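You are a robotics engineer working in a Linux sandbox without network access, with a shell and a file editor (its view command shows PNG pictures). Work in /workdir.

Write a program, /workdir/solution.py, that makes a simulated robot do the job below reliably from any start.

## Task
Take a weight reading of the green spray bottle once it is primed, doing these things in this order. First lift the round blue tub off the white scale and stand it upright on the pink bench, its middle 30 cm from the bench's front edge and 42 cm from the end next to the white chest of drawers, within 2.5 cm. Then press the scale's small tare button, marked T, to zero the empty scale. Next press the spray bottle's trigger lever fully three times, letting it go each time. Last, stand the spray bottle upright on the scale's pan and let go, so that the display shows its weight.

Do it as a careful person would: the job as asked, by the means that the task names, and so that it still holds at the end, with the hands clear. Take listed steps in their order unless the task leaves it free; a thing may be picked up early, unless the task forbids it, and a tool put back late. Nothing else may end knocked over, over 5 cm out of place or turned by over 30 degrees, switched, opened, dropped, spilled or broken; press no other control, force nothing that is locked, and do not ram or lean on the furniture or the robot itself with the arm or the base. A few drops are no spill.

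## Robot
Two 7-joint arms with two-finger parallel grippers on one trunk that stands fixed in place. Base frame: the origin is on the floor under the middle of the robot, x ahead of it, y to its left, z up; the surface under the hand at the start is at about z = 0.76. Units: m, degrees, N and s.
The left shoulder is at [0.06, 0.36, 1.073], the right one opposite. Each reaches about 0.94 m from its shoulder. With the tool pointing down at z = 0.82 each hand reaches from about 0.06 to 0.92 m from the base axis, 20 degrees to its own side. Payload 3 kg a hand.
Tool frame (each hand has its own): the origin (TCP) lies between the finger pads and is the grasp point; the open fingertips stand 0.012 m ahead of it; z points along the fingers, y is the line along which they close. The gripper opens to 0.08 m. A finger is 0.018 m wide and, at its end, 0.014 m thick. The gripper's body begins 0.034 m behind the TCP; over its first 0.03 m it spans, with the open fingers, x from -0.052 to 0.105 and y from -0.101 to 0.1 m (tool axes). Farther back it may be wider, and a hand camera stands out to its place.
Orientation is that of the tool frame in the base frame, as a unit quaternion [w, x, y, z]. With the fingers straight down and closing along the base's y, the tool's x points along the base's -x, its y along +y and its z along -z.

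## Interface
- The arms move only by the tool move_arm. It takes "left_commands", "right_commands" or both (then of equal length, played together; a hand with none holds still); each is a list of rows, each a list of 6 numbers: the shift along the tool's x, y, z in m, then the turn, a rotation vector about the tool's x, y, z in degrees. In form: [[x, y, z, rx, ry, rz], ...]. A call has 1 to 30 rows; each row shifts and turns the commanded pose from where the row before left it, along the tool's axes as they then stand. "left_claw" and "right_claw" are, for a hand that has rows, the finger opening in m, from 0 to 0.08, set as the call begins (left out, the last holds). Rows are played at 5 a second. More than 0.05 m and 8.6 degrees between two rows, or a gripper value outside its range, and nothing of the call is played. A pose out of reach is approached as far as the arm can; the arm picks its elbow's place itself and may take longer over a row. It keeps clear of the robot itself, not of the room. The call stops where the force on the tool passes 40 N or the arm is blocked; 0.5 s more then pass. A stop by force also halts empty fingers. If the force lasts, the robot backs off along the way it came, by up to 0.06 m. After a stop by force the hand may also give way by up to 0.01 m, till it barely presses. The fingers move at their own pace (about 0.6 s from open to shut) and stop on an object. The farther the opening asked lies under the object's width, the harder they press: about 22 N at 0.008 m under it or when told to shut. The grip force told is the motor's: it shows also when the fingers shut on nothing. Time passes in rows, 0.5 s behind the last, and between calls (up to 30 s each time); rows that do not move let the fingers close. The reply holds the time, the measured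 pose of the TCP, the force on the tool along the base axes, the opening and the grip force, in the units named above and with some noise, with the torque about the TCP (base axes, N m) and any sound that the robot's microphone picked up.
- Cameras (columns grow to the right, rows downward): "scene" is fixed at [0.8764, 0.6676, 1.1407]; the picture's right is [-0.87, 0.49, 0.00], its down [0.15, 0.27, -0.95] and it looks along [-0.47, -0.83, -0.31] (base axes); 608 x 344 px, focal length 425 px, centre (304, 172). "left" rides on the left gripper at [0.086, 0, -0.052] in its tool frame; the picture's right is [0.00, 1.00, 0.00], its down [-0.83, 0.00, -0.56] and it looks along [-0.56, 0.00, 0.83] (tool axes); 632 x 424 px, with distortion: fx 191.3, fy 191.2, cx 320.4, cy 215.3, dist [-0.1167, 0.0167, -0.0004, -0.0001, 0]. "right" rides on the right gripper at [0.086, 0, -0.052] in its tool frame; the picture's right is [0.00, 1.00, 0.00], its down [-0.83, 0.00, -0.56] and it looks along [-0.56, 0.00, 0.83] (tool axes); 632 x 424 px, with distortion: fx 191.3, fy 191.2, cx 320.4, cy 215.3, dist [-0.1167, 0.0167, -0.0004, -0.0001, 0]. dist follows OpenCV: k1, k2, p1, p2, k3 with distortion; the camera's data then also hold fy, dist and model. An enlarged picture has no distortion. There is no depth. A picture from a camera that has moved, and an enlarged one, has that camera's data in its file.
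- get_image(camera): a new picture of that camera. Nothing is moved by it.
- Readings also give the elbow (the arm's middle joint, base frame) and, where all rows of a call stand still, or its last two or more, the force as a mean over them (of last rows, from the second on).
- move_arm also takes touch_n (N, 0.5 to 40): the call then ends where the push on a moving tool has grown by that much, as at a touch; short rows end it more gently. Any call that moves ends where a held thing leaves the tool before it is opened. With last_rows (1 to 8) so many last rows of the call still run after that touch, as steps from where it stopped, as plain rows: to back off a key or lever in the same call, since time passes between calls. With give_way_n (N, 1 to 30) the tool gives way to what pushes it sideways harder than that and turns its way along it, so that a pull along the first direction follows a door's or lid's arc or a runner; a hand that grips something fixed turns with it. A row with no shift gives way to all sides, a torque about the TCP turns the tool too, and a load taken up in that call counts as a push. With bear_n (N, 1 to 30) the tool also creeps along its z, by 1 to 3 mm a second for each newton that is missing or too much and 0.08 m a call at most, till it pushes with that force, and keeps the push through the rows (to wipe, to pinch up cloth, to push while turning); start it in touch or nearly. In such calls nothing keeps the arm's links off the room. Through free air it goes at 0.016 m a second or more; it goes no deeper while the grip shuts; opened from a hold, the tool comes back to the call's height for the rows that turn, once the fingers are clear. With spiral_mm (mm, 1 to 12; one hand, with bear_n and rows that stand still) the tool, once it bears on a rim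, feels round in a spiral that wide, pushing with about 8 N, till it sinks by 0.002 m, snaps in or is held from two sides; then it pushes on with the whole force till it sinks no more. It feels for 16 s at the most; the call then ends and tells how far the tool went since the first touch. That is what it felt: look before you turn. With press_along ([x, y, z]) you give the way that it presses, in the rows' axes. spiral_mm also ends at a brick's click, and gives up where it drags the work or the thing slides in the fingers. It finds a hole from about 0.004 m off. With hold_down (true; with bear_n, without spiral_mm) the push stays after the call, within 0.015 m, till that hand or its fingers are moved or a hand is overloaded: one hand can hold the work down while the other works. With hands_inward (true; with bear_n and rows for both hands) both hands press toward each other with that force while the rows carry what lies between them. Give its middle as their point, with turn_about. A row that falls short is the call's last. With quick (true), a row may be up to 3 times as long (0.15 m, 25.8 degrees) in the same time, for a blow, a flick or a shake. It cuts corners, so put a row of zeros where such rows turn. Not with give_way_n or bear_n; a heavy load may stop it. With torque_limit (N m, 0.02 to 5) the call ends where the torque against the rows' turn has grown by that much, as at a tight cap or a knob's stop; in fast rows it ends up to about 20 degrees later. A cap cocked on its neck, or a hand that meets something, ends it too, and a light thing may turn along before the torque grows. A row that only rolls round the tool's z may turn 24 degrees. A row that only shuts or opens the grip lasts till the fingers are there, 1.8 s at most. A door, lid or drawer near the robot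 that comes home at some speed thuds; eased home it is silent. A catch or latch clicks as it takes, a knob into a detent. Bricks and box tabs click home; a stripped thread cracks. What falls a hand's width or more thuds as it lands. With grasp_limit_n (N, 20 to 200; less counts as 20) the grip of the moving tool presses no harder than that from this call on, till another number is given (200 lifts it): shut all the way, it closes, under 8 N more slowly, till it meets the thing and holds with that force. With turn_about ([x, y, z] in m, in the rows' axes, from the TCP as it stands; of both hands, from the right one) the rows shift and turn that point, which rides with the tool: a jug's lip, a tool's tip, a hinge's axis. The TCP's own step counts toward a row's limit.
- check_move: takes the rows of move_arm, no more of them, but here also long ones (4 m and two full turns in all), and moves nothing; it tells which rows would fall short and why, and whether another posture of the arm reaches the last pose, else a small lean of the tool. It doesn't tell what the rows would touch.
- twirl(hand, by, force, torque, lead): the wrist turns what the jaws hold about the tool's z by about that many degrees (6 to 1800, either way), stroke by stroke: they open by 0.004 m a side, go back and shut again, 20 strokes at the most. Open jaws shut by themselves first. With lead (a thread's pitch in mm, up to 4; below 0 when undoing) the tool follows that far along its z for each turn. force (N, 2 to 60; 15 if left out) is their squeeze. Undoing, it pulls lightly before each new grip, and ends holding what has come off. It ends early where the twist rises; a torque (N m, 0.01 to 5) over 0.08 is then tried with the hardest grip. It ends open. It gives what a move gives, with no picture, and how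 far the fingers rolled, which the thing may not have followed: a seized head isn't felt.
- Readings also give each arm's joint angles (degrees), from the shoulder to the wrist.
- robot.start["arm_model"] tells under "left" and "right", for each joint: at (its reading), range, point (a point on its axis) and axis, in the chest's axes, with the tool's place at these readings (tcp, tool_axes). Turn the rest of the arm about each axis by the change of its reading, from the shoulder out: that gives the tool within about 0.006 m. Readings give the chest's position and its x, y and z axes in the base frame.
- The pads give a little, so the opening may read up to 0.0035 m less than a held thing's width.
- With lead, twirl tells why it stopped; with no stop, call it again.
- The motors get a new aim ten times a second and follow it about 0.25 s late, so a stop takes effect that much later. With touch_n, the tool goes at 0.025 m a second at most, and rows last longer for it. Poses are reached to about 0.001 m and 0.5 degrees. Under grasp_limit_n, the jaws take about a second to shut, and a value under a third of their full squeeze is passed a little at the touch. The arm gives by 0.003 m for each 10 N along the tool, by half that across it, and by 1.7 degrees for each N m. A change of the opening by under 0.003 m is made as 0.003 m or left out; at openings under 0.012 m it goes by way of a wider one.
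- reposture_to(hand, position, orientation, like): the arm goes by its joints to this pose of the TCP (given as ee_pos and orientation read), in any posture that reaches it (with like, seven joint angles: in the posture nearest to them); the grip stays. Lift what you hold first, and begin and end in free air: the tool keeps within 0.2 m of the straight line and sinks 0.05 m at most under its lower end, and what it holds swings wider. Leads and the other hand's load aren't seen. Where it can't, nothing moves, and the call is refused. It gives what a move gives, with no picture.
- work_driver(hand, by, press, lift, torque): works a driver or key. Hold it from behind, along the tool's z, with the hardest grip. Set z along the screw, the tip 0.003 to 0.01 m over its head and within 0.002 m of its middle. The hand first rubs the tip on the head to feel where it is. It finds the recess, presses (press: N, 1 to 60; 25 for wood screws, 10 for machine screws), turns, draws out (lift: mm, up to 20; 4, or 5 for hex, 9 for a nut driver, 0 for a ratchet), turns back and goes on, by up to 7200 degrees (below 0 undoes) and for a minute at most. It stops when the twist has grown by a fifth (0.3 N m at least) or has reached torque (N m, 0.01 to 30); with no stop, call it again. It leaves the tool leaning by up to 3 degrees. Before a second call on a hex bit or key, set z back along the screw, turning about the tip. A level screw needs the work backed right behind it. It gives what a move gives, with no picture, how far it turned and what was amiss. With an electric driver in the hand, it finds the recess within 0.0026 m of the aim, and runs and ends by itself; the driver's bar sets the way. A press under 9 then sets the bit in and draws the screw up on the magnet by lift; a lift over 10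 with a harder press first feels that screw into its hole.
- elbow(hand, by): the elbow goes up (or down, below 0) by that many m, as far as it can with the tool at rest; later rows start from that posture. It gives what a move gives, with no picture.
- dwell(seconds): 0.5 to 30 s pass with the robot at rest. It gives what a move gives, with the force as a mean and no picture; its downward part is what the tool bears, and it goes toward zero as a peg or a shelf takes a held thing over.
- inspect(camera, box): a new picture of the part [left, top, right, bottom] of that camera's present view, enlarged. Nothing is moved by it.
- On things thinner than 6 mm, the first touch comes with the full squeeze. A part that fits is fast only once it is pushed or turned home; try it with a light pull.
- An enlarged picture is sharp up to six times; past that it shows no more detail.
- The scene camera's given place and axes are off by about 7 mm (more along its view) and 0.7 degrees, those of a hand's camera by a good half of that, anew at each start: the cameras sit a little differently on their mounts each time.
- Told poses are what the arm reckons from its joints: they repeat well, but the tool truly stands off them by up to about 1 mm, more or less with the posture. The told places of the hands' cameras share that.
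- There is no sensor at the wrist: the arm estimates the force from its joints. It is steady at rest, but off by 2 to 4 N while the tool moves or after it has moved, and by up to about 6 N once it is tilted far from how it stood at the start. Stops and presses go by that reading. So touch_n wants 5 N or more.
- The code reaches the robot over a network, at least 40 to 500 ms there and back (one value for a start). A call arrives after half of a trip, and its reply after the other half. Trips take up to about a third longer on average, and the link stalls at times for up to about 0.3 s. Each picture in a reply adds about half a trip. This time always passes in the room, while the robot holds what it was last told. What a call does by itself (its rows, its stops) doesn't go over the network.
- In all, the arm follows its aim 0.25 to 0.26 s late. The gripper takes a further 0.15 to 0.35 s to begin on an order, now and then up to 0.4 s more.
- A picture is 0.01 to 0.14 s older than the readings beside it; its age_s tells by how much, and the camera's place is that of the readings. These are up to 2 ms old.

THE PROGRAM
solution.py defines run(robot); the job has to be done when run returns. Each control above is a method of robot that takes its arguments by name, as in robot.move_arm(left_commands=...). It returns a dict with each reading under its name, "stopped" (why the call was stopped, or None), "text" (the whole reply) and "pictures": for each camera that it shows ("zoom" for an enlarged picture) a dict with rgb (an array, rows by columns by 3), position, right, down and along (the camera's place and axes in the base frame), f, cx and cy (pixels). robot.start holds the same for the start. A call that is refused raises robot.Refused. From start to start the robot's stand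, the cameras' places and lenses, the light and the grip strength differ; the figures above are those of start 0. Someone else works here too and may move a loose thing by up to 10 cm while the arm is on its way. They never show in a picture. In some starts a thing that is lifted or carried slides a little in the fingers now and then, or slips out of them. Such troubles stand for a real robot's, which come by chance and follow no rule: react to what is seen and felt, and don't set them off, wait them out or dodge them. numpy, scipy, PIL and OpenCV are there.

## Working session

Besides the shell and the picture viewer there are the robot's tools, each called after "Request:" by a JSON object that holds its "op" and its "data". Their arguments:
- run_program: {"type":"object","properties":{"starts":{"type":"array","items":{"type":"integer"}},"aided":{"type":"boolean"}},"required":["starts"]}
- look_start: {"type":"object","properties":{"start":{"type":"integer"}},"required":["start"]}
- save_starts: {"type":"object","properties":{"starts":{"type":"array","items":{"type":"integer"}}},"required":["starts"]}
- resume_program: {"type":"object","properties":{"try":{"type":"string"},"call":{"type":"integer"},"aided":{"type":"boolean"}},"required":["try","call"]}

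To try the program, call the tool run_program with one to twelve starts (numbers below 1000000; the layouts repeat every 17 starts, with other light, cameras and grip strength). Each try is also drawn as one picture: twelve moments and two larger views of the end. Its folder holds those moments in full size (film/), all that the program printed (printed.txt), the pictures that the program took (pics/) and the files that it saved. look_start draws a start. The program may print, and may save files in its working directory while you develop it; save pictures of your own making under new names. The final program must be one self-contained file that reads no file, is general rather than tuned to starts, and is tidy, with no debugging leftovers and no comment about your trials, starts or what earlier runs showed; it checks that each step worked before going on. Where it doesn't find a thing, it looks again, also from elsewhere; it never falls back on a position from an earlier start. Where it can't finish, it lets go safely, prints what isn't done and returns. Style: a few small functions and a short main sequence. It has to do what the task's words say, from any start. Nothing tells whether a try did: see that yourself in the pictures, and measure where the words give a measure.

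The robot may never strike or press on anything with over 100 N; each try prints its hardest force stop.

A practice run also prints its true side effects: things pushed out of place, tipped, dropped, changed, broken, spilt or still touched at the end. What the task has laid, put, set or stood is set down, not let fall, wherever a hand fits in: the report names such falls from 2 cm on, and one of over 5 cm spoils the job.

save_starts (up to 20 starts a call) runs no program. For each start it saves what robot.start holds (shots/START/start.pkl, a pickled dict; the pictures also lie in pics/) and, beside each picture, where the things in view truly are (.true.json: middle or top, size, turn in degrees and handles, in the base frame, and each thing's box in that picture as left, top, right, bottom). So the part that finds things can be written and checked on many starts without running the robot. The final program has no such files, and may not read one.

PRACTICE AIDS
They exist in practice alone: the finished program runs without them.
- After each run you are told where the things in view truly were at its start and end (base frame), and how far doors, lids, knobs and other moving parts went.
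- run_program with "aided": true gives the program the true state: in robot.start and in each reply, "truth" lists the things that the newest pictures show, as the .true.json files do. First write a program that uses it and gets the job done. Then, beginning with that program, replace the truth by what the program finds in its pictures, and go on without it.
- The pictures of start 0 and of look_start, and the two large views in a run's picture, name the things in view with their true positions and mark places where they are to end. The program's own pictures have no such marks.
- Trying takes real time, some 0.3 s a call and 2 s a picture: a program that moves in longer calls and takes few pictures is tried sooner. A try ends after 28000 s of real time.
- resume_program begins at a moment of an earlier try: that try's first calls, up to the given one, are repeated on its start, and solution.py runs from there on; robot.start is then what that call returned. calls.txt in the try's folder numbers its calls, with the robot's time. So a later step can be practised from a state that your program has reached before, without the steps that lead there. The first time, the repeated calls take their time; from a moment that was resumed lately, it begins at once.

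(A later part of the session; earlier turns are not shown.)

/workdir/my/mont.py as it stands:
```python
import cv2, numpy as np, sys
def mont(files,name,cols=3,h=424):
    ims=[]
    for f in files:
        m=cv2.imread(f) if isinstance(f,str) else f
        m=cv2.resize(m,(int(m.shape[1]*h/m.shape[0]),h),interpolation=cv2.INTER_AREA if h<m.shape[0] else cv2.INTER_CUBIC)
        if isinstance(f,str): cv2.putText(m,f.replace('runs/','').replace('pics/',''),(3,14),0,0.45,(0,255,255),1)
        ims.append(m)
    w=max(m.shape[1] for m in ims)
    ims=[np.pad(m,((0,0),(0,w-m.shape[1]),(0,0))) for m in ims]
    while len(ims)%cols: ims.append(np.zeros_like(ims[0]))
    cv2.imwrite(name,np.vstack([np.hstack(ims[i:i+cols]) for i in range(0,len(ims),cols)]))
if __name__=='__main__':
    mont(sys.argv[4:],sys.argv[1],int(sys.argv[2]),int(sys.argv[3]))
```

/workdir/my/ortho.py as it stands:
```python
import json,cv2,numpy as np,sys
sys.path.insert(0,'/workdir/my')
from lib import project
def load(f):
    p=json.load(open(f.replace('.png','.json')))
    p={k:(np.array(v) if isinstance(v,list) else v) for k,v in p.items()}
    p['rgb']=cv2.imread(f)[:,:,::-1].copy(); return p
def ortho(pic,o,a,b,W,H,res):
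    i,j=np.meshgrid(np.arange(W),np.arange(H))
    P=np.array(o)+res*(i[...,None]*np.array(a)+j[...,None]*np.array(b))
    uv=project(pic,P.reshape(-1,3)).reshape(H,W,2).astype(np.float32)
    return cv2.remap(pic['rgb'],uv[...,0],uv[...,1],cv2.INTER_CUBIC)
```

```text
truly, at the end (base frame, m): hair mask tub middle [0.528, -0.194, 0.781], turned 90.0 degrees; packing bench top [0.75, -0.53, 0.76], turned 90.0 degrees; kitchen scale tare button middle [0.524, 0.055, 0.779], slid to -0.0 (shut 0.0, open 0.002); water spray bottle trigger middle [0.634, 0.074, 0.958], turned to -0.0 degrees (shut 0.0, open 20.0); water spray bottle middle [0.632, 0.104, 0.89], turned 94.0 degrees; kitchen scale pan top [0.628, 0.11, 0.778], turned -90.0 degrees; olive handbag flap middle [0.618, -0.27, 0.888], turned to -0.0 degrees (shut 0.0, open 150.0); highlighter box middle [0.59, -0.48, 0.764], turned -48.0 degrees; nude eyeshadow palette lid middle [0.61, -0.59, 0.771], turned to -0.0 degrees (shut 0.0, open 120.0); nude eyeshadow palette middle [0.61, -0.59, 0.764], turned -98.0 degrees; kitchen scale middle [0.61, 0.11, 0.769], turned -90.0 degrees; binder clip lever middle [0.674, -0.481, 0.768], turned to -0.0 degrees (shut 0.0, open 41.0)
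truly, parts that move: kitchen scale tare button slides from 0 (shut) to 2 (open) mm: -0 at the start, -0 to 1.5 on the way, -0 at the end; water spray bottle trigger turns from 0 (shut) to 20 (open) degrees: -0 at the start, -0 to 20 on the way, -0 at the end; olive handbag flap turns from 0 (shut) to 150 (open) degrees: -0 at the start, -0 to -0 on the way, -0 at the end; desk fan vanes turns from 0 (shut) to 180 (open) degrees: -0 at the start, -0 to -0 on the way, -0 at the end; binder clip lever turns from 0 (shut) to 41 (open) degrees: -0 at the start, -0 to -0 on the way, -0 at the end; nude eyeshadow palette lid turns from 0 (shut) to 120 (open) degrees: -0 at the start, -0 to -0 on the way, -0 at the end; desk fan speed dial turns from 0 (shut) to 120 (open) degrees: 0 at the start, 0 to 0 on the way, 0 at the end
weigh: the spray bottle slid in the fingers
Done.

start 304: the program ran to its end; ended at 219 s after 172 calls; force stops 0; side effects: none; picture: runs/029_start304/film.png
truly, at the start (base frame, m): hair mask tub middle [0.578, 0.16, 0.799], turned 90.0 degrees; packing bench top [0.7, -0.48, 0.76], turned 90.0 degrees; kitchen scale tare button middle [0.474, 0.105, 0.779], slid to -0.0 (shut 0.0, open 0.002); water spray bottle trigger middle [0.52, -0.039, 0.941], turned to -0.0 degrees (shut 0.0, open 20.0); water spray bottle middle [0.52, -0.009, 0.873], turned 90.0 degrees; kitchen scale pan top [0.578, 0.16, 0.778], turned -90.0 degrees; olive handbag flap middle [0.568, -0.22, 0.888], turned to -0.0 degrees (shut 0.0, open 150.0); hair mask tub lid middle [0.578, 0.16, 0.817], turned 90.0 degrees; olive handbag middle [0.59, -0.22, 0.83], turned -90.0 degrees; desk fan vanes middle [0.829, 0.13, 1.025], turned to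 -0.0 degrees (shut 0.0, open 180.0); kitchen scale middle [0.56, 0.16, 0.769], turned -90.0 degrees; ink pad middle [0.755, -0.14, 0.768], turned -90.0 degrees; hand cream pot lid middle [0.695, -0.35, 0.796], turned -90.0 degrees; hand cream pot middle [0.695, -0.35, 0.779], turned -90.0 degrees; desk fan speed dial middle [0.8, 0.134, 0.807], turned to 0.0 degrees (shut 0.0, open 120.0); rubber stamp middle [0.75, -0.005, 0.799], turned -90.0 degrees
truly, at the end (base frame, m): hair mask tub middle [0.478, -0.148, 0.781], turned 90.0 degrees; packing bench top [0.7, -0.48, 0.76], turned 90.0 degrees; kitchen scale tare button middle [0.474, 0.105, 0.779], slid to -0.0 (shut 0.0, open 0.002); water spray bottle trigger middle [0.577, 0.119, 0.958], turned to -0.0 degrees (shut 0.0, open 20.0); water spray bottle middle [0.582, 0.149, 0.89], turned 82.0 degrees; kitchen scale pan top [0.578, 0.16, 0.778], turned -90.0 degrees; nude eyeshadow palette lid middle [0.56, -0.54, 0.771], turned to -0.0 degrees (shut 0.0, open 120.0); nude eyeshadow palette middle [0.56, -0.54, 0.764], turned -98.0 degrees; highlighter box middle [0.54, -0.43, 0.764], turned -48.0 degrees; olive handbag flap middle [0.568, -0.22, 0.888], turned to -0.0 degrees (shut 0.0, open 150.0); desk fan vanes middle [0.829, 0.13, 1.025], turned to -0.0 degrees (shut 0.0, open 180.0); binder clip lever middle [0.624, -0.431, 0.768], turned to -0.0 degrees (shut 0.0, open 41.0); thin bangle middle [0.595, -0.645, 0.762], turned 120.0 degrees; kitchen scale middle [0.56, 0.16, 0.769], turned -90.0 degrees; makeup brush middle [0.47, -0.79, 0.776], turned 94.0 degrees; index card middle [0.515, -0.01, 0.76], turned 180.0 degrees
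truly, parts that move: kitchen scale tare button slides from 0 (shut) to 2 (open) mm: -0 at the start, -0 to 1.5 on the way, -0 at the end; water spray bottle trigger turns from 0 (shut) to 20 (open) degrees: -0 at the start, -0 to 20 on the way, -0 at the end; olive handbag flap turns from 0 (shut) to 150 (open) degrees: -0 at the start, -0 to -0 on the way, -0 at the end; desk fan vanes turns from 0 (shut) to 180 (open) degrees: -0 at the start, -0 to -0 on the way, -0 at the end; desk fan speed dial turns from 0 (shut) to 120 (open) degrees: 0 at the start, 0 to 0 on the way, 0 at the end; nude eyeshadow palette lid turns from 0 (shut) to 120 (open) degrees: -0 at the start, -0 to -0 on the way, -0 at the end; binder clip lever turns from 0 (shut) to 41 (open) degrees: -0 at the start, -0 to -0 on the way, -0 at the end; rose eyeshadow palette lid turns from 0 (shut) to 120 (open) degrees: -0 at the start, -0 to -0 on the way, -0 at the end
move_tub: the tub slid in the fingers
weigh: the spray bottle slid in the fingers
Done.

start 305: the program ran to its end; ended at 153 s after 130 calls; force stops 0; side effects: none; picture: runs/029_start305/film.png
truly, at the start (base frame, m): hair mask tub middle [0.578, 0.16, 0.799], turned 90.0 degrees; packing bench top [0.7, -0.48, 0.76], turned 90.0 degrees; kitchen scale tare button middle [0.474, 0.105, 0.779], slid to -0.0 (shut 0.0, open 0.002); water spray bottle trigger middle [0.52, -0.039, 0.941], turned to -0.0 degrees (shut 0.0, open 20.0); water spray bottle middle [0.52, -0.008, 0.873], turned 90.0 degrees; kitchen scale pan top [0.578, 0.16, 0.778], turned -90.0 degrees; olive handbag flap middle [0.568, -0.22, 0.888], turned to -0.0 degrees (shut 0.0, open 150.0); olive handbag middle [0.59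, -0.22, 0.83], turned -90.0 degrees; hair mask tub lid middle [0.578, 0.16, 0.817], turned 90.0 degrees; kitchen scale middle [0.56, 0.16, 0.769], turned -90.0 degrees; desk fan vanes middle [0.829, 0.13, 1.025], turned to -0.0 degrees (shut 0.0, open 180.0); ink pad middle [0.755, -0.14, 0.768], turned -90.0 degrees; hand cream pot lid middle [0.695, -0.35, 0.796], turned -90.0 degrees; rubber stamp middle [0.75, -0.005, 0.799], turned -90.0 degrees; hand cream pot middle [0.695, -0.35, 0.779], turned -90.0 degrees; nail polish bottle cap middle [0.775, -0.384, 0.797], turned -90.0 degrees
truly, at the end (base frame, m): hair mask tub middle [0.482, -0.149, 0.781], turned 90.0 degrees; packing bench top [0.7, -0.48, 0.76], turned 90.0 degrees; kitchen scale tare button middle [0.474, 0.105, 0.779], slid to -0.0 (shut 0.0, open 0.002); water spray bottle trigger middle [0.581, 0.119, 0.958], turned to -0.0 degrees (shut 0.0, open 20.0); water spray bottle middle [0.579, 0.15, 0.89], turned 93.0 degrees; kitchen scale pan top [0.578, 0.16, 0.778], turned -90.0 degrees; nude eyeshadow palette lid middle [0.56, -0.54, 0.771], turned to -0.0 degrees (shut 0.0, open 120.0); nude eyeshadow palette middle [0.56, -0.54, 0.764], turned -98.0 degrees; highlighter box middle [0.54, -0.43, 0.764], turned -48.0 degrees; olive handbag flap middle [0.568, -0.22, 0.888], turned to -0.0 degrees (shut 0.0, open 150.0); desk fan vanes middle [0.829, 0.13, 1.025], turned to -0.0 degrees (shut 0.0, open 180.0); binder clip lever middle [0.624, -0.431, 0.768], turned to -0.0 degrees (shut 0.0, open 41.0); thin bangle middle [0.595, -0.645, 0.762], turned 120.0 degrees; kitchen scale middle [0.56, 0.16, 0.769], turned -90.0 degrees; makeup brush middle [0.47, -0.79, 0.776], turned 94.0 degrees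; index card middle [0.516, -0.012, 0.76], turned -178.0 degrees
truly, parts that move: kitchen scale tare button slides from 0 (shut) to 2 (open) mm: -0 at the start, -0 to 1.4 on the way, -0 at the end; water spray bottle trigger turns from 0 (shut) to 20 (open) degrees: -0 at the start, -0 to 20 on the way, -0 at the end; olive handbag flap turns from 0 (shut) to 150 (open) degrees: -0 at the start, -0 to -0 on the way, -0 at the end; desk fan vanes turns from 0 (shut) to 180 (open) degrees: -0 at the start, -0 to -0 on the way, -0 at the end; nude eyeshadow palette lid turns from 0 (shut) to 120 (open) degrees: -0 at the start, -0 to -0 on the way, -0 at the end; binder clip lever turns from 0 (shut) to 41 (open) degrees: -0 at the start, -0 to -0 on the way, -0 at the end; desk fan speed dial turns from 0 (shut) to 120 (open) degrees: 0 at the start, 0 to 0 on the way, 0 at the end
Done.

start 306: the program ran to its end; ended at 160 s after 132 calls; force stops 0; side effects: none; picture: runs/029_start306/film.png
truly, at the start (base frame, m): hair mask tub middle [0.628, 0.21, 0.799], turned 90.0 degrees; packing bench top [0.75, -0.43, 0.76], turned 90.0 degrees; kitchen scale tare button middle [0.524, 0.155, 0.779], slid to -0.0 (shut 0.0, open 0.002); water spray bottle trigger middle [0.57, 0.011, 0.941], turned to -0.0 degrees (shut 0.0, open 20.0); water spray bottle middle [0.57, 0.042, 0.873], turned 90.0 degrees; kitchen scale pan top [0.628, 0.21, 0.778], turned -90.0 degrees; olive handbag flap middle [0.618, -0.17, 0.888], turned to -0.0 degrees (shut 0.0, open 150.0); olive handbag middle [0.64, -0.17, 0.83], turned -90.0 degrees; hair mask tub lid middle [0.628, 0.21, 0.817], turned 90.0 degrees; kitchen scale middle [0.61, 0.21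, 0.769], turned -90.0 degrees; ink pad middle [0.805, -0.09, 0.768], turned -90.0 degrees; index card middle [0.565, 0.04, 0.76], turned -180.0 degrees; hand cream pot lid middle [0.745, -0.3, 0.796], turned -90.0 degrees; index card middle [0.7, 0.04, 0.76], turned -180.0 degrees; rubber stamp middle [0.8, 0.045, 0.799], turned -90.0 degrees; desk fan vanes middle [0.879, 0.18, 1.025], turned to -0.0 degrees (shut 0.0, open 180.0)
truly, at the end (base frame, m): hair mask tub middle [0.531, -0.102, 0.781], turned 90.0 degrees; packing bench top [0.75, -0.43, 0.76], turned 90.0 degrees; kitchen scale tare button middle [0.524, 0.155, 0.779], slid to -0.0 (shut 0.0, open 0.002); water spray bottle trigger middle [0.631, 0.167, 0.958], turned to -0.0 degrees (shut 0.0, open 20.0); water spray bottle middle [0.631, 0.198, 0.89], turned 89.0 degrees; kitchen scale pan top [0.628, 0.21, 0.778], turned -90.0 degrees; nude eyeshadow palette lid middle [0.61, -0.49, 0.771], turned to -0.0 degrees (shut 0.0, open 120.0); nude eyeshadow palette middle [0.61, -0.49, 0.764], turned -98.0 degrees; makeup brush middle [0.52, -0.74, 0.776], turned 94.0 degrees; highlighter box middle [0.59, -0.38, 0.764], turned -48.0 degrees; makeup brush middle [0.585, -0.74, 0.776], turned 87.0 degrees; olive handbag flap middle [0.618, -0.17, 0.888], turned to -0.0 degrees (shut 0.0, open 150.0); thin bangle middle [0.645, -0.595, 0.762], turned 120.0 degrees; hair mask tub lid middle [0.531, -0.102, 0.799], turned 90.0 degrees; index card middle [0.566, 0.043, 0.76], turned -180.0 degrees; kitchen scale middle [0.61, 0.21, 0.769], turned -90.0 degrees
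truly, parts that move: kitchen scale tare button slides from 0 (shut) to 2 (open) mm: -0 at the start, -0 to 1.6 on the way, -0 at the end; water spray bottle trigger turns from 0 (shut) to 20 (open) degrees: -0 at the start, -0 to 20 on the way, -0 at the end; olive handbag flap turns from 0 (shut) to 150 (open) degrees: -0 at the start, -0 to -0 on the way, -0 at the end; desk fan vanes turns from 0 (shut) to 180 (open) degrees: -0 at the start, -0 to -0 on the way, -0 at the end; nude eyeshadow palette lid turns from 0 (shut) to 120 (open) degrees: -0 at the start, -0 to -0 on the way, -0 at the end; desk fan speed dial turns from 0 (shut) to 120 (open) degrees: 0 at the start, 0 to 0 on the way, 0 at the end; binder clip lever turns from 0 (shut) to 41 (open) degrees: -0 at the start, -0 to -0 on the way, -0 at the end
Done.

start 307: the program ran to its end; ended at 163 s after 107 calls; force stops 0; side effects: none; picture: runs/029_start307/film.png
truly, at the start (base frame, m): hair mask tub middle [0.628, 0.11, 0.799], turned 90.0 degrees; kitchen scale tare button middle [0.524, 0.055, 0.779], slid to -0.0 (shut 0.0, open 0.002); water spray bottle trigger middle [0.57, -0.089, 0.941], turned to -0.0 degrees (shut 0.0, open 20.0); water spray bottle middle [0.57, -0.058, 0.873], turned 90.0 degrees; kitchen scale pan top [0.628, 0.11, 0.778], turned -90.0 degrees; olive handbag flap middle [0.618, -0.27, 0.888], turned to -0.0 degrees (shut 0.0, open 150.0); olive handbag middle [0.64, -0.27, 0.83], turned -90.0 degrees; hair mask tub lid middle [0.628, 0.11, 0.817], turned 90.0 degrees; desk fan vanes middle [0.879, 0.08, 1.025], turned to -0.0 degrees (shut 0.0, open 180.0); kitchen scale middle [0.61, 0.11, 0.769], turned -90.0 degrees;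 index card middle [0.565, -0.06, 0.76], turned -180.0 degrees; index card middle [0.7, -0.06, 0.76], turned -180.0 degrees; ink pad middle [0.805, -0.19, 0.768], turned -90.0 degrees; desk fan speed dial middle [0.85, 0.084, 0.807], turned to 0.0 degrees (shut 0.0, open 120.0); rubber stamp middle [0.8, -0.055, 0.799], turned -90.0 degrees; desk fan middle [0.92, 0.075, 0.959], turned -98.0 degrees
truly, at the end (base frame, m): hair mask tub middle [0.428, -0.097, 0.781], turned 94.0 degrees; packing bench top [0.75, -0.53, 0.76], turned 90.0 degrees; kitchen scale tare button middle [0.524, 0.055, 0.779], slid to -0.0 (shut 0.0, open 0.002); water spray bottle trigger middle [0.57, -0.089, 0.941], turned to -0.0 degrees (shut 0.0, open 20.0); water spray bottle middle [0.57, -0.058, 0.873], turned 90.0 degrees; kitchen scale pan top [0.628, 0.11, 0.778], turned -90.0 degrees; hair mask tub lid middle [0.428, -0.097, 0.799], turned 94.0 degrees; olive handbag flap middle [0.618, -0.27, 0.888], turned to -0.0 degrees (shut 0.0, open 150.0); index card middle [0.565, -0.06, 0.76], turned -180.0 degrees; highlighter box middle [0.59, -0.48, 0.764], turned -48.0 degrees; olive handbag middle [0.64, -0.27, 0.83], turned -90.0 degrees; nude eyeshadow palette lid middle [0.61, -0.59, 0.771], turned to -0.0 degrees (shut 0.0, open 120.0); nude eyeshadow palette middle [0.61, -0.59, 0.764], turned -98.0 degrees; kitchen scale middle [0.61, 0.11, 0.769], turned -90.0 degrees; binder clip lever middle [0.674, -0.481, 0.768], turned to -0.0 degrees (shut 0.0, open 41.0); binder clip middle [0.675, -0.483, 0.764], turned -170.0 degrees
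truly, parts that move: kitchen scale tare button slides from 0 (shut) to 2 (open) mm: -0 at the start, -0 to -0 on the way, -0 at the end; water spray bottle trigger turns from 0 (shut) to 20 (open) degrees: -0 at the start, -0 to -0 on the way, -0 at the end; olive handbag flap turns from 0 (shut) to 150 (open) degrees: -0 at the start, -0 to -0 on the way, -0 at the end; desk fan vanes turns from 0 (shut) to 180 (open) degrees: -0 at the start, -0 to -0 on the way, -0 at the end; desk fan speed dial turns from 0 (shut) to 120 (open) degrees: 0 at the start, 0 to 0 on the way, 0 at the end; nude eyeshadow palette lid turns from 0 (shut) to 120 (open) degrees: -0 at the start, -0 to -0 on the way, -0 at the end; binder clip lever turns from 0 (shut) to 41 (open) degrees: -0 at the start, -0 to -0 on the way, -0 at the end
move_tub: the tub is not where it was
move_tub: the tub is not where it was
move_tub: the tub is not where it was
move_tub: the tub is not where it was
move_tub: the tub is not where it was
move_tub: the tub is not where it was
Not done: moving the tub, taring the scale, priming the bottle, weighing it, checking the tub's place.

start 308: the program ran to its end; ended at 153 s after 130 calls; force stops 0; side effects: none; picture: runs/029_start308/film.png
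truly, at the start (base frame, m): hair mask tub middle [0.578, 0.16, 0.799], turned 90.0 degrees; packing bench top [0.7, -0.48, 0.76], turned 90.0 degrees; kitchen scale tare button middle [0.474, 0.105, 0.779], slid to -0.0 (shut 0.0, open 0.002); water spray bottle trigger middle [0.52, -0.039, 0.941], turned to -0.0 degrees (shut 0.0, open 20.0); water spray bottle middle [0.52, -0.009, 0.873], turned 90.0 degrees; kitchen scale pan top [0.578, 0.16, 0.778], turned -90.0 degrees; olive handbag flap middle [0.568, -0.22, 0.888], turned to -0.0 degrees (shut 0.0, open 150.0); olive handbag middle [0.59, -0.22, 0.83], turned -90.0 degrees; hair mask tub lid middle [0.578, 0.16, 0.817], turned 90.0 degrees; desk fan vanes middle [0.829, 0.13, 1.025], turned to -0.0 degrees (shut 0.0, open 180.0); hand cream pot lid middle [0.695, -0.35, 0.796], turned -90.0 degrees; ink pad middle [0.755, -0.14, 0.768], turned -90.0 degrees; kitchen scale middle [0.56, 0.16, 0.769], turned -90.0 degrees; index card middle [0.515, -0.01, 0.76], turned 180.0 degrees; index card middle [0.65, -0.01, 0.76], turned -180.0 degrees; rubber stamp middle [0.75, -0.005, 0.799], turned -90.0 degrees
truly, at the end (base frame, m): hair mask tub middle [0.477, -0.146, 0.781], turned 90.0 degrees; packing bench top [0.7, -0.48, 0.76], turned 90.0 degrees; kitchen scale tare button middle [0.474, 0.105, 0.779], slid to -0.0 (shut 0.0, open 0.002); water spray bottle trigger middle [0.575, 0.117, 0.958], turned to -0.0 degrees (shut 0.0, open 20.0); water spray bottle middle [0.576, 0.148, 0.89], turned 89.0 degrees; kitchen scale pan top [0.578, 0.16, 0.778], turned -90.0 degrees; nude eyeshadow palette lid middle [0.56, -0.54, 0.771], turned to -0.0 degrees (shut 0.0, open 120.0); nude eyeshadow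 palette middle [0.56, -0.54, 0.764], turned -98.0 degrees; highlighter box middle [0.54, -0.43, 0.764], turned -48.0 degrees; olive handbag flap middle [0.568, -0.22, 0.888], turned to -0.0 degrees (shut 0.0, open 150.0); desk fan vanes middle [0.829, 0.13, 1.025], turned to -0.0 degrees (shut 0.0, open 180.0); binder clip lever middle [0.624, -0.431, 0.768], turned to -0.0 degrees (shut 0.0, open 41.0); thin bangle middle [0.595, -0.645, 0.762], turned 120.0 degrees; kitchen scale middle [0.56, 0.16, 0.769], turned -90.0 degrees; makeup brush middle [0.47, -0.79, 0.776], turned 94.0 degrees; index card middle [0.515, -0.012, 0.76], turned 180.0 degrees
truly, parts that move: kitchen scale tare button slides from 0 (shut) to 2 (open) mm: -0 at the start, -0 to 1.7 on the way, -0 at the end; water spray bottle trigger turns from 0 (shut) to 20 (open) degrees: -0 at the start, -0 to 20 on the way, -0 at the end; olive handbag flap turns from 0 (shut) to 150 (open) degrees: -0 at the start, -0 to -0 on the way, -0 at the end; desk fan vanes turns from 0 (shut) to 180 (open) degrees: -0 at the start, -0 to -0 on the way, -0 at the end; nude eyeshadow palette lid turns from 0 (shut) to 120 (open) degrees: -0 at the start, -0 to -0 on the way, -0 at the end; desk fan speed dial turns from 0 (shut) to 120 (open) degrees: 0 at the start, 0 to 0 on the way, 0 at the end; binder clip lever turns from 0 (shut) to 41 (open) degrees: -0 at the start, -0 to -0 on the way, -0 at the end; rose eyeshadow palette lid turns from 0 (shut) to 120 (open) degrees: -0 at the start, -0 to -0 on the way, -0 at the end
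Done.

start 309: the program ran to its end; ended at 194 s after 130 calls; force stops 0; side effects: none; picture: runs/029_start309/film.png
truly, at the start (base frame, m): hair mask tub middle [0.628, 0.21, 0.799], turned 90.0 degrees; packing bench top [0.75, -0.43, 0.76], turned 90.0 degrees; kitchen scale tare button middle [0.524, 0.155, 0.779], slid to -0.0 (shut 0.0, open 0.002); water spray bottle trigger middle [0.57, 0.011, 0.941], turned to -0.0 degrees (shut 0.0, open 20.0); water spray bottle middle [0.57, 0.042, 0.873], turned 90.0 degrees; kitchen scale pan top [0.628, 0.21, 0.778], turned -90.0 degrees; olive handbag flap middle [0.618, -0.17, 0.888], turned to -0.0 degrees (shut 0.0, open 150.0); hair mask tub lid middle [0.628, 0.21, 0.817], turned 90.0 degrees; olive handbag middle [0.64, -0.17, 0.83], turned -90.0 degrees; kitchen scale middle [0.61, 0.21, 0.769], turned -90.0 degrees; ink pad middle [0.805, -0.09, 0.768], turned -90.0 degrees; hand cream pot lid middle [0.745, -0.3, 0.796], turned -90.0 degrees; index card middle [0.565, 0.04, 0.76], turned -180.0 degrees; index card middle [0.7, 0.04, 0.76], turned -180.0 degrees; rubber stamp middle [0.8, 0.045, 0.799], turned -90.0 degrees; desk fan vanes middle [0.879, 0.18, 1.025], turned to -0.0 degrees (shut 0.0, open 180.0)
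truly, at the end (base frame, m): hair mask tub middle [0.534, -0.093, 0.781], turned 90.0 degrees; packing bench top [0.75, -0.43, 0.76], turned 90.0 degrees; kitchen scale tare button middle [0.524, 0.155, 0.779], slid to -0.0 (shut 0.0, open 0.002); water spray bottle trigger middle [0.63, 0.169, 0.958], turned to -0.0 degrees (shut 0.0, open 20.0); water spray bottle middle [0.631, 0.2, 0.89], turned 88.0 degrees; kitchen scale pan top [0.628, 0.21, 0.778], turned -90.0 degrees; nude eyeshadow palette lid middle [0.61, -0.49, 0.771], turned to -0.0 degrees (shut 0.0, open 120.0); nude eyeshadow palette middle [0.61, -0.49, 0.764], turned -98.0 degrees; makeup brush middle [0.52, -0.74, 0.776], turned 94.0 degrees; highlighter box middle [0.59, -0.38, 0.764], turned -48.0 degrees; hair mask tub lid middle [0.534, -0.093, 0.799], turned 90.0 degrees; olive handbag flap middle [0.618, -0.17, 0.888], turned to -0.0 degrees (shut 0.0, open 150.0); makeup brush middle [0.585, -0.74, 0.776], turned 87.0 degrees; thin bangle middle [0.645, -0.595, 0.762], turned 120.0 degrees; index card middle [0.566, 0.045, 0.76], turned 178.0 degrees; kitchen scale middle [0.61, 0.21, 0.769], turned -90.0 degrees
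truly, parts that move: kitchen scale tare button slides from 0 (shut) to 2 (open) mm: -0 at the start, -0 to 1.6 on the way, -0 at the end; water spray bottle trigger turns from 0 (shut) to 20 (open) degrees: -0 at the start, -0 to 20 on the way, -0 at the end; olive handbag flap turns from 0 (shut) to 150 (open) degrees: -0 at the start, -0 to -0 on the way, -0 at the end; desk fan vanes turns from 0 (shut) to 180 (open) degrees: -0 at the start, -0 to -0 on the way, -0 at the end; nude eyeshadow palette lid turns from 0 (shut) to 120 (open) degrees: -0 at the start, -0 to -0 on the way, -0 at the end; desk fan speed dial turns from 0 (shut) to 120 (open) degrees: 0 at the start, 0 to 0 on the way, 0 at the end; binder clip lever turns from 0 (shut) to 41 (open) degrees: -0 at the start, -0 to -0 on the way, -0 at the end
Done.

start 310: the program ran to its end; ended at 171 s after 132 calls; force stops 0; side effects: none; picture: runs/029_start310/film.png
truly, at the start (base frame, m): hair mask tub middle [0.628, 0.11, 0.799], turned 90.0 degrees; packing bench top [0.75, -0.53, 0.76], turned 90.0 degrees; kitchen scale tare button middle [0.524, 0.055, 0.779], slid to -0.0 (shut 0.0, open 0.002); water spray bottle trigger middle [0.57, -0.089, 0.941], turned to -0.0 degrees (shut 0.0, open 20.0); water spray bottle middle [0.57, -0.058, 0.873], turned 90.0 degrees; kitchen scale pan top [0.628, 0.11, 0.778], turned -90.0 degrees; olive handbag flap middle [0.618, -0.27, 0.888], turned to -0.0 degrees (shut 0.0, open 150.0); olive handbag middle [0.64, -0.27, 0.83], turned -90.0 degrees; hair mask tub lid middle [0.628, 0.11, 0.817], turned 90.0 degrees; index card middle [0.565, -0.06, 0.76], turned -180.0 degrees; kitchen scale middle [0.61, 0.11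, 0.769], turned -90.0 degrees; index card middle [0.7, -0.06, 0.76], turned -180.0 degrees; ink pad middle [0.805, -0.19, 0.768], turned -90.0 degrees; desk fan vanes middle [0.879, 0.08, 1.025], turned to -0.0 degrees (shut 0.0, open 180.0); rubber stamp middle [0.8, -0.055, 0.799], turned -90.0 degrees; highlighter box middle [0.59, -0.48, 0.764], turned -48.0 degrees
truly, at the end (base frame, m): hair mask tub middle [0.529, -0.197, 0.781], turned 90.0 degrees; packing bench top [0.75, -0.53, 0.76], turned 90.0 degrees; kitchen scale tare button middle [0.524, 0.055, 0.779], slid to -0.0 (shut 0.0, open 0.002); water spray bottle trigger middle [0.632, 0.069, 0.958], turned to -0.0 degrees (shut 0.0, open 20.0); water spray bottle middle [0.633, 0.099, 0.89], turned 89.0 degrees; kitchen scale pan top [0.628, 0.11, 0.778], turned -90.0 degrees; olive handbag flap middle [0.618, -0.27, 0.888], turned to -0.0 degrees (shut 0.0, open 150.0); highlighter box middle [0.59, -0.48, 0.764], turned -48.0 degrees; nude eyeshadow palette lid middle [0.61, -0.59, 0.771], turned to -0.0 degrees (shut 0.0, open 120.0); nude eyeshadow palette middle [0.61, -0.59, 0.764], turned -98.0 degrees; kitchen scale middle [0.61, 0.11, 0.769], turned -90.0 degrees; binder clip lever middle [0.674, -0.481, 0.768], turned to -0.0 degrees (shut 0.0, open 41.0)
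truly, parts that move: kitchen scale tare button slides from 0 (shut) to 2 (open) mm: -0 at the start, -0 to 1.4 on the way, -0 at the end; water spray bottle trigger turns from 0 (shut) to 20 (open) degrees: -0 at the start, -0 to 20 on the way, -0 at the end; olive handbag flap turns from 0 (shut) to 150 (open) degrees: -0 at the start, -0 to -0 on the way, -0 at the end; desk fan vanes turns from 0 (shut) to 180 (open) degrees: -0 at the start, -0 to -0 on the way, -0 at the end; nude eyeshadow palette lid turns from 0 (shut) to 120 (open) degrees: -0 at the start, -0 to -0 on the way, -0 at the end; desk fan speed dial turns from 0 (shut) to 120 (open) degrees: 0 at the start, 0 to 0 on the way, 0 at the end; binder clip lever turns from 0 (shut) to 41 (open) degrees: -0 at the start, -0 to -0 on the way, -0 at the end
Done.

start 311: the program ran to its end; ended at 167 s after 132 calls; force stops 0; side effects: none; picture: runs/029_start311/film.png
truly, at the start (base frame, m): hair mask tub middle [0.578, 0.16, 0.799], turned 90.0 degrees; packing bench top [0.7, -0.48, 0.76], turned 90.0 degrees; kitchen scale tare button middle [0.474, 0.105, 0.779], slid to -0.0 (shut 0.0, open 0.002); water spray bottle trigger middle [0.52, -0.039, 0.941], turned to -0.0 degrees (shut 0.0, open 20.0); water spray bottle middle [0.52, -0.009, 0.873], turned 90.0 degrees; kitchen scale pan top [0.578, 0.16, 0.778], turned -90.0 degrees; olive handbag flap middle [0.568, -0.22, 0.888], turned to -0.0 degrees (shut 0.0, open 150.0); olive handbag middle [0.59, -0.22, 0.83], turned -90.0 degrees; hair mask tub lid middle [0.578, 0.16, 0.817], turned 90.0 degrees; desk fan vanes middle [0.829, 0.13, 1.025], turned to -0.0 degrees (shut 0.0, open 180.0); kitchen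 scale middle [0.56, 0.16, 0.769], turned -90.0 degrees; index card middle [0.515, -0.01, 0.76], turned 180.0 degrees; ink pad middle [0.755, -0.14, 0.768], turned -90.0 degrees; index card middle [0.65, -0.01, 0.76], turned -180.0 degrees; hand cream pot lid middle [0.695, -0.35, 0.796], turned -90.0 degrees; rubber stamp middle [0.75, -0.005, 0.799], turned -90.0 degrees
truly, at the end (base frame, m): hair mask tub middle [0.48, -0.141, 0.781], turned 90.0 degrees; packing bench top [0.7, -0.48, 0.76], turned 90.0 degrees; kitchen scale tare button middle [0.474, 0.105, 0.779], slid to -0.0 (shut 0.0, open 0.002); water spray bottle trigger middle [0.584, 0.118, 0.958], turned to -0.0 degrees (shut 0.0, open 20.0); water spray bottle middle [0.584, 0.149, 0.89], turned 91.0 degrees; kitchen scale pan top [0.578, 0.16, 0.778], turned -90.0 degrees; nude eyeshadow palette lid middle [0.56, -0.54, 0.771], turned to -0.0 degrees (shut 0.0, open 120.0); nude eyeshadow palette middle [0.56, -0.54, 0.764], turned -98.0 degrees; highlighter box middle [0.54, -0.43, 0.764], turned -48.0 degrees; olive handbag flap middle [0.568, -0.22, 0.888], turned to -0.0 degrees (shut 0.0, open 150.0); desk fan vanes middle [0.829, 0.13, 1.025], turned to -0.0 degrees (shut 0.0, open 180.0); binder clip lever middle [0.624, -0.431, 0.768], turned to -0.0 degrees (shut 0.0, open 41.0); thin bangle middle [0.595, -0.645, 0.762], turned 120.0 degrees; kitchen scale middle [0.56, 0.16, 0.769], turned -90.0 degrees; makeup brush middle [0.47, -0.79, 0.776], turned 94.0 degrees; index card middle [0.515, -0.012, 0.76], turned -179.0 degrees
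truly, parts that move: kitchen scale tare button slides from 0 (shut) to 2 (open) mm: -0 at the start, -0 to 1.6 on the way, -0 at the end; water spray bottle trigger turns from 0 (shut) to 20 (open) degrees: -0 at the start, -0 to 20 on the way, -0 at the end; olive handbag flap turns from 0 (shut) to 150 (open) degrees: -0 at the start, -0 to -0 on the way, -0 at the end; desk fan vanes turns from 0 (shut) to 180 (open) degrees: -0 at the start, -0 to -0 on the way, -0 at the end; desk fan speed dial turns from 0 (shut) to 120 (open) degrees: 0 at the start, 0 to 0 on the way, 0 at the end; nude eyeshadow palette lid turns from 0 (shut) to 120 (open) degrees: -0 at the start, -0 to -0 on the way, -0 at the end; binder clip lever turns from 0 (shut) to 41 (open) degrees: -0 at the start, -0 to -0 on the way, -0 at the end
Done.
```

```bash
cd /workdir && sed -e 's/ q \[.*\]//' runs/029_start307/log.txt | cut -c1-150 | sed -n '15,100p'; python3 my/summ.py 029 | grep -v "TRUE water\|PRINT" | cut -c1-200
```

```text
STEP move_tub
17 move t 24.1 [0.44, 0.1005, 1.1698] claw None w 0.08 0.0 F [2.0, -3.1, -1.0] 
   18 search spray bottle [  0.5704  -0.0507   0.76   271.75  ] err [ 0.4 -1.   0.   1.8] q 0.77
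19 move t 26.1 [0.4406, 0.0993, 1.1695] claw None w 0.08 0.0 F [2.1, -1.0, -1.0] 
   20 search tub [0.6397 0.1068 0.76   0.    ] err [ 11.7  -3.2 -18.    0. ] q 0.99
21 move t 29.3 [0.5601, 0.1085, 1.0625] claw None w 0.08 0.0 F [-1.1, -1.1, 0.2] 
   22 track tub [0.6297 0.1103 0.779  0.    ] err [1.7 0.3 1.  0. ] q 0.96
23 move t 31.9 [0.6139, 0.1109, 0.8599] claw None w 0.08 0.1 F [1.3, -2.4, 0.4] 
   24 track tub [0.6287 0.1103 0.779  0.    ] err [0.7 0.3 1.  0. ] q 0.96
25 move t 35.6 [0.6275, 0.11, 0.8012] claw None w 0.08 0.1 F [-0.3, -2.4, 0.0] 
   26 track tub [0.6272 0.1103 0.779  0.    ] err [-0.8  0.3  1.   0. ] q 0.97
27 move t 37.9 [0.6281, 0.1101, 0.8016] claw 0.0 w 0.0717 42.0 F [-1.6, -1.0, -0.2] 
28 move t 39.0 [0.628, 0.1105, 0.8161] claw None w 0.0717 41.8 F [-1.7, -1.3, -3.3] 
    TRUE hair mask tub [0.628, 0.11, 0.799] -> [0.628, 0.11, 0.813] yaw 90.0 tilt 0
   29 track tub [0.6282 0.1103 0.793  0.    ] err [0.2 0.3 1.  0. ] q 0.99
30 move t 43.1 [0.4296, 0.1114, 0.8149] claw None w 0.0717 42.0 F [0.3, -1.4, -1.8] 
    TRUE hair mask tub [0.628, 0.11, 0.813] -> [0.43, 0.111, 0.812] yaw 90.0 tilt 0
   31 track tub [0.4292 0.1113 0.793  0.    ] err [-0.8  0.3  1.   0. ] q 0.99
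32 move t 44.7 [0.4295, 0.1103, 0.7968] claw None w 0.0717 42.5 F [-0.9, -1.3, -1.2] 
    TRUE hair mask tub [0.43, 0.111, 0.812] -> [0.43, 0.11, 0.794] yaw 90.0 tilt 0
   33 track tub [0.4287 0.1103 0.774  0.    ] err [-1.3  0.3  1.   0. ] q 0.98
34 move t 47.3 [0.4294, 0.0071, 0.7964] claw None w 0.0717 42.2 F [0.2, -2.7, -2.9] 
    TRUE hair mask tub [0.43, 0.11, 0.794] -> [0.43, 0.007, 0.794] yaw 90.0 tilt 0
   35 track tub [0.4292 0.0065 0.774  0.    ] err [-0.8 -0.5  1.   0. ] q 0.98
36 move t 49.9 [0.4295, -0.0936, 0.7962] claw None w 0.0717 42.0 F [-0.9, -2.6, -2.9] 
    TRUE hair mask tub [0.43, 0.007, 0.794] -> [0.43, -0.094, 0.793] yaw 90.0 tilt 0
   37 track tub NONE true [ 0.43  -0.094  0.773  0.   ]
38 move t 53.2 [0.4296, -0.0945, 0.7834] claw None w 0.0717 42.4 F [0.0, -1.7, -2.2] stopped in row 10 (left hand): the force on the tool changed by a
39 move t 54.5 [0.4296, -0.0945, 0.7834] claw 0.08 w 0.08 0.0 F [0.3, -1.9, -2.3] 
40 move t 58.1 [0.3582, -0.0942, 1.0504] claw None w 0.08 0.1 F [0.0, -3.0, -0.1] 
41 move t 59.1 [0.3583, -0.0943, 1.0503] claw 0.08 w 0.08 0.0 F [-0.1, -2.8, 0.0] 
PRINT move_tub: the tub is not where it was
42 move t 61.9 [0.4399, 0.1, 1.1693] claw None w 0.08 0.0 F [0.4, -1.3, -0.9] 
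    TRUE hair mask tub [0.43, -0.094, 0.793] -> [0.43, -0.094, 0.781] yaw 90.0 tilt 0
   43 search spray bottle [  0.5703  -0.0503   0.76   271.    ] err [ 0.3 -0.6  0.   1. ] q 0.78
44 move t 63.8 [0.441, 0.1002, 1.1701] claw None w 0.08 0.0 F [0.2, -2.9, -2.3] 
   45 search tub [ 0.4304 -0.0978  0.76    0.    ] err [ 0.4 -3.8  0.   0. ] q 0.87
46 move t 67.0 [0.3608, -0.098, 1.0426] claw None w 0.08 0.2 F [-1.8, -1.9, 0.2] 
   47 track tub [ 0.4324 -0.0943  0.759   0.    ] err [ 2.4 -0.3 -1.   0. ] q 0.95
48 move t 69.7 [0.4175, -0.0941, 0.8415] claw None w 0.08 0.0 F [-2.8, -1.8, 0.8] 
   49 track tub [ 0.4319 -0.0948  0.76    0.    ] err [ 1.9 -0.8 -0.   0. ] q 0.89
50 move t 73.6 [0.4327, -0.0949, 0.783] claw None w 0.08 0.0 F [-0.7, -2.8, -0.8] 
   51 track tub [ 0.4134 -0.1013  0.76    0.    ] err [-16.6  -7.3  -0.    0. ] q 0.79
52 move t 75.8 [0.4132, -0.1014, 0.7832] claw None w 0.08 0.0 F [0.6, -2.5, 0.9] 
    TRUE hair mask tub [0.43, -0.094, 0.781] -> [0.428, -0.097, 0.781] yaw 94.0 tilt 0
   53 track tub NONE true [ 0.428 -0.097  0.76   0.   ]
54 move t 79.9 [0.3424, -0.101, 1.0493] claw None w 0.08 0.0 F [1.3, -2.2, -0.7] 
55 move t 80.9 [0.3425, -0.1013, 1.0499] claw 0.08 w 0.08 0.1 F [1.3, -1.2, -0.5] 
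PRINT move_tub: the tub is not where it was
56 move t 83.7 [0.44, 0.1011, 1.1697] claw None w 0.08 0.0 F [-0.5, -2.5, 0.0] 
   57 search spray bottle [  0.57    -0.0497   0.76   270.75  ] err [-0.   0.   0.   0.8] q 0.78
58 move t 85.6 [0.4404, 0.0997, 1.1694] claw None w 0.08 0.1 F [-0.8, -2.0, -0.2] 
   59 search tub [ 0.4294 -0.102   0.76    0.    ] err [ 1.4 -5.   0.   0. ] q 0.87
60 move t 88.9 [0.3591, -0.1031, 1.0446] claw None w 0.08 0.0 F [-1.0, -2.1, -1.0] 
   61 track tub [ 0.4314 -0.097   0.758   0.    ] err [ 3.4  0.  -2.   0. ] q 0.96
62 move t 91.9 [0.4159, -0.096, 0.8404] claw None w 0.08 0.1 F [0.2, -2.6, -1.6] 
   63 track tub [ 0.4299 -0.0975  0.7605  0.    ] err [ 1.9 -0.5  0.5  0. ] q 0.91
64 move t 95.6 [0.43, -0.097, 0.784] claw None w 0.08 0.1 F [-0.6, -2.2, -0.4] 
   65 track tub NONE true [ 0.428 -0.097  0.76   0.   ]
66 move t 99.7 [0.358, -0.0977, 1.0505] claw None w 0.08 0.0 F [-0.7, -3.0, -0.8] 
67 move t 100.7 [0.3581, -0.0977, 1.0501] claw 0.08 w 0.08 0.0 F [-1.1, -3.0, -0.9] 
PRINT move_tub: the tub is not where it was
68 move t 103.4 [0.4388, 0.0997, 1.1702] claw None w 0.08 0.1 F [-0.4, -0.7, 0.7] 
   69 search spray bottle [  0.5707  -0.05     0.76   270.5   ] err [ 0.7 -0.3  0.   0.5] q 0.77
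70 move t 105.4 [0.4402, 0.1005, 1.17] claw None w 0.08 0.1 F [1.8, -0.8, -0.6] 
   71 search tub [ 0.4291 -0.1013  0.76    0.    ] err [ 1.1 -4.3  0.   0. ] q 0.87
72 move t 108.7 [0.3605, -0.1021, 1.0441] claw None w 0.08 0.1 F [0.6, -2.0, 0.9] 
   73 track tub [ 0.4306 -0.0973  0.7595  0.    ] err [ 2.6 -0.3 -0.5  0. ] q 0.96
74 move t 111.6 [0.4136, -0.0976, 0.8404] claw None w 0.08 0.1 F [-1.7, -2.0, -2.2] 
   75 track tub [ 0.4301 -0.0978  0.76    0.    ] err [ 2.1 -0.8  0.   0. ] q 0.92
76 move t 115.2 [0.4307, -0.0976, 0.7825] claw None w 0.08 0.2 F [-0.5, -1.5, -0.2] 
   77 track tub [ 0.4251 -0.0978  0.76    0.    ] err [-2.9 -0.8  0.   0. ] q 0.94
78 move t 116.8 [0.4249, -0.0981, 0.7836] claw None w 0.08 0.0 F [0.5, -1.1, -0.2] 
   79 track tub NONE true [ 0.428 -0.097  0.76   0.   ]
80 move t 120.9 [0.3551, -0.0969, 1.0495] claw None w 0.08 0.1 F [0.0, -1.3, 0.6] 
81 move t 121.9 [0.3551, -0.0971, 1.0495] claw 0.08 w 0.08 0.1 F [-0.2, -1.3, 0.8] 
PRINT move_tub: the tub is not where it was
82 move t 124.8 [0.4386, 0.1006, 1.1705] claw None w 0.08 0.1 F [-0.7, -2.3, 0.0] 
   83 search spray bottle [  0.5701  -0.0507   0.76   271.125 ] err [ 0.1 -1.   0.   1.1] q 0.79
84 move t 126.8 [0.44, 0.0997, 1.1702] claw None w 0.08 0.1 F [-0.3, -1.2, 0.1] 
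   85 search tub [ 0.4286 -0.1014  0.76    0.    ] err [ 0.6 -4.4  0.   0. ] q 0.88
86 move t 130.1 [0.3583, -0.1019, 1.0443] claw None w 0.08 0.0 F [-0.5, -2.4, 0.5] 
   87 track tub [ 0.4306 -0.0974  0.76    0.    ] err [ 2.6 -0.4  0.   0. ] q 0.95
88 move t 132.9 [0.4154, -0.0988, 0.8409] claw None w 0.08 0.0 F [0.9, -2.9, -1.0] 
   89 track tub [ 0.4301 -0.0974  0.76    0.    ] err [ 2.1 -0.4  0.   0. ] q 0.91
90 move t 136.5 [0.4302, -0.0967, 0.7822] claw None w 0.08 0.1 F [-0.2, 0.5, -1.4] 
== runs/029_start300
   prime 94 move t 122.4 [0.5191, -0.0258, 0.9241] claw 0.0605 w 0.0605 8.4 F [0.0, 1.5, 1.2] stopped in row 1 (left hand): the held thing left the tool; the commanded pose is now the measured one
   scor[0,2,0,0] ssca[3,3,0,0] sbot[9,5,18,3] stub[12,7,18,0] ttub[5,1,4,0] tbut[1,1,0,0] tbot[4,2,1,2]
== runs/029_start301
   prime TRUE index card [0.565, -0.06, 0.76] -> [0.566, -0.054, 0.76] yaw 179.0 tilt 0
   scor[0,3,0,0] ssca[6,1,0,0] none[12:spr] sbot[15,6,18,5] stub[13,8,18,0] ttub[10,1,14,0] tbut[2,1,0,0] tbot[3,2,1,3]
== runs/029_start302
   scor[3,3,0,0] ssca[2,4,0,1] sbot[9,4,18,4] stub[8,1,18,0] ttub[4,1,8,0] tbut[2,5,0,0] tbot[1,3,1,3]
== runs/029_start303
   scor[3,4,0,0] ssca[4,4,0,1] none[12:spr] sbot[13,3,18,5] stub[13,2,18,0] ttub[5,2,5,0] tbut[2,2,0,0] tbot[2,14,31,7]
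== runs/029_start304
   scor[1,5,0,0] ssca[5,1,0,0] sbot[12,2,18,2] stub[11,2,18,0] ttub[10,1,14,0] tbut[2,1,0,0] tbot[4,14,32,3]
== runs/029_start305
   prime 73 move t 86.9 [0.5192, -0.0145, 0.9239] claw 0.0605 w 0.0596 7.5 F [-1.6, -1.2, 0.1] stopped in row 1 (left hand): the held thing left the tool; the commanded pose is now the measured one
   prime TRUE index card [0.515, -0.01, 0.76] -> [0.515, -0.004, 0.76] yaw -179.0 tilt 0
   prime TRUE index card [0.515, -0.004, 0.76] -> [0.516, -0.008, 0.76] yaw -178.0 tilt 0
   prime TRUE index card [0.516, -0.008, 0.76] -> [0.516, -0.012, 0.76] yaw -178.0 tilt 0
   scor[0,2,0,0] ssca[3,3,0,1] sbot[8,4,18,2] stub[12,6,18,0] ttub[3,2,2,0] tbut[1,2,0,0] tbot[5,2,0,1]
== runs/029_start306
   prime TRUE index card [0.565, 0.04, 0.76] -> [0.566, 0.043, 0.76] yaw -180.0 tilt 0
   scor[1,2,0,0] ssca[5,3,0,0] none[12:spr] sbot[10,3,18,3] stub[7,6,18,0] ttub[5,2,3,0] tbut[1,2,0,0] tbot[3,2,1,2]
== runs/029_start307
   scor[2,0,0,1] ssca[4,1,0,0] none[12:spr,37:tubT,53:tubT,65:tubT,79:tubT,93:tubT,105:tubT] sbot[1,2,0,2] stub[12,5,18,0] ttub[17,7,2,0]
== runs/029_start308
   weigh 115 move t 139.0 [0.576, 0.158, 0.9934] claw None w 0.024 37.3 F [3.4, 0.4, -9.3] 
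   scor[4,3,0,0] ssca[3,4,0,0] sbot[10,5,18,2] stub[7,4,18,0] ttub[2,1,3,0] tbut[1,4,0,0] tbot[2,4,0,3] none[99:sca]
== runs/029_start309
   prime 91 move t 135.5 [0.5692, 0.0335, 0.9235] claw 0.0605 w 0.0619 6.6 F [-0.3, 0.6, 1.3] stopped in row 1 (left hand): the held thing left the tool; the commanded pose is now the measured one
   prime TRUE index card [0.565, 0.04, 0.76] -> [0.566, 0.045, 0.76] yaw 178.0 tilt 0
   scor[0,2,0,1] ssca[6,3,0,1] none[12:spr] sbot[12,2,18,4] stub[11,5,18,0] ttub[4,1,2,0] tbut[2,2,0,0] tbot[4,2,1,2]
== runs/029_start310
   scor[2,2,0,0] ssca[4,2,0,1] none[12:spr] sbot[14,5,18,6] stub[11,3,18,0] ttub[2,0,2,0] tbut[0,2,0,0] tbot[4,4,0,3]
== runs/029_start311
   scor[0,7,0,0] ssca[6,4,0,1] sbot[13,3,18,2] stub[12,6,18,0] ttub[3,2,2,0] tbut[4,1,0,0] tbot[3,2,0,1]
```

```bash
cd /workdir && cat my/ds.py; ls runs/029_start307/pics | head -60 | tr '\n' ' '
```

```text
"""Stored views of the full-program runs."""
import json,glob,re,sys
from ortho import load
from sol import *
from mont import mont
np.set_printoptions(precision=1,suppress=True,linewidth=200)
def runs(*pre): return sorted(sum([glob.glob('/workdir/runs/%s_*'%p) for p in pre],[]))
def shots(r):
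    V=[json.loads(l) for l in open(r+'/views.txt')]
    P=[p for p in sorted(glob.glob(r+'/pics/*_left.png')) if not p.endswith('000_left.png')]
    assert len(V)==len(P),(r,len(V),len(P))
    step='';tag={}
    for l in open(r+'/log.txt'):
        if l.startswith('STEP'): step=l[5:].strip()
        m=re.match(r'\s+(\d+) (search|track) (\S+)',l)
        if m: tag[int(m[1])]=(step,m[2],m[3])
    for v,p in zip(V,P): v['file']=p; v['tag']=tag.get(v['n'],('survey','',''))
    return V
def view(v):
    pic=load(v['file']) ; return View(pic,np.array(v['mount']),np.array(v['tcp']),np.array(v['axes']),v['opening'])
def true(thing,v):
    T=v['things']
    if thing.name==BOTTLE.name:
        b=T['water spray bottle']; a=np.radians(b['yaw']); c=np.array(b['centre'])+0.0083*np.array([np.cos(a),np.sin(a),0])
        return np.array([c[0],c[1],b['foot_top_z'][0],b['yaw']-180])
    if thing.name==TUB.name: b=T['hair mask tub']; return np.array([*b['centre'][:2],b['foot_top_z'][0],0])
    b=T['kitchen scale']; p=np.array([*b['centre'][:2],0.76,b['yaw']+90]); p[:3]=placed([0.018,0,0],p)
    if thing.name==KEY.name: return np.array([*placed(BUTTON,p),0])
    return p if thing.name==SCALE.name else p+[-0.398,0.11,0,0]
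def overlay(v,items,cls=False):
    im=np.clip(v.rgb/np.percentile(v.rgb,90)*215,0,255).astype(np.uint8)[:,:,::-1].copy()
    if cls:
        im=im//3
        for k,col in ((5,(0,0,0)),(1,(255,100,0)),(2,(0,200,0)),(3,(0,140,255)),(4,(255,255,255)),(6,(200,120,255))): im[v.scores[k]>0]=col
    labs=[(np.uint8(~v.free),(255,255,0))]
    for th,p in items:
        lab=np.zeros(v.free.shape,np.uint8)
        for c,P in th.parts: v.paint(lab,placed(P,p),COLOURS.index(c) or 99)
        labs.append((lab,(0,0,255)))
    for lab,col in labs: im[cv2.morphologyEx(lab,cv2.MORPH_GRADIENT,np.ones((2,2)))>0]=col
    return im
000_left.json 000_left.png 000_right.json 000_right.png 000_scene.json 000_scene.png 002_left.json 002_left.png 005_left.json 005_left.png 007_left.json 007_left.png 009_left.json 009_left.png 012_left.json 012_left.png 014_left.json 014_left.png 017_left.json 017_left.png 021_left.json 021_left.png 024_left.json 024_left.png 026_left.json 026_left.png 029_left.json 029_left.png 031_left.json 031_left.png 035_left.json 035_left.png 038_left.json 038_left.png 040_left.json 040_left.png 042_left.json 042_left.png 045_left.json 045_left.png 052_left.json 052_left.png 055_left.json 055_left.png 057_left.json 057_left.png 060_left.json 060_left.png 062_left.json 062_left.png 065_left.json 065_left.png 070_left.json 070_left.png 072_left.json 072_left.png 075_left.json 075_left.png 078_left.json 078_left.png 
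```

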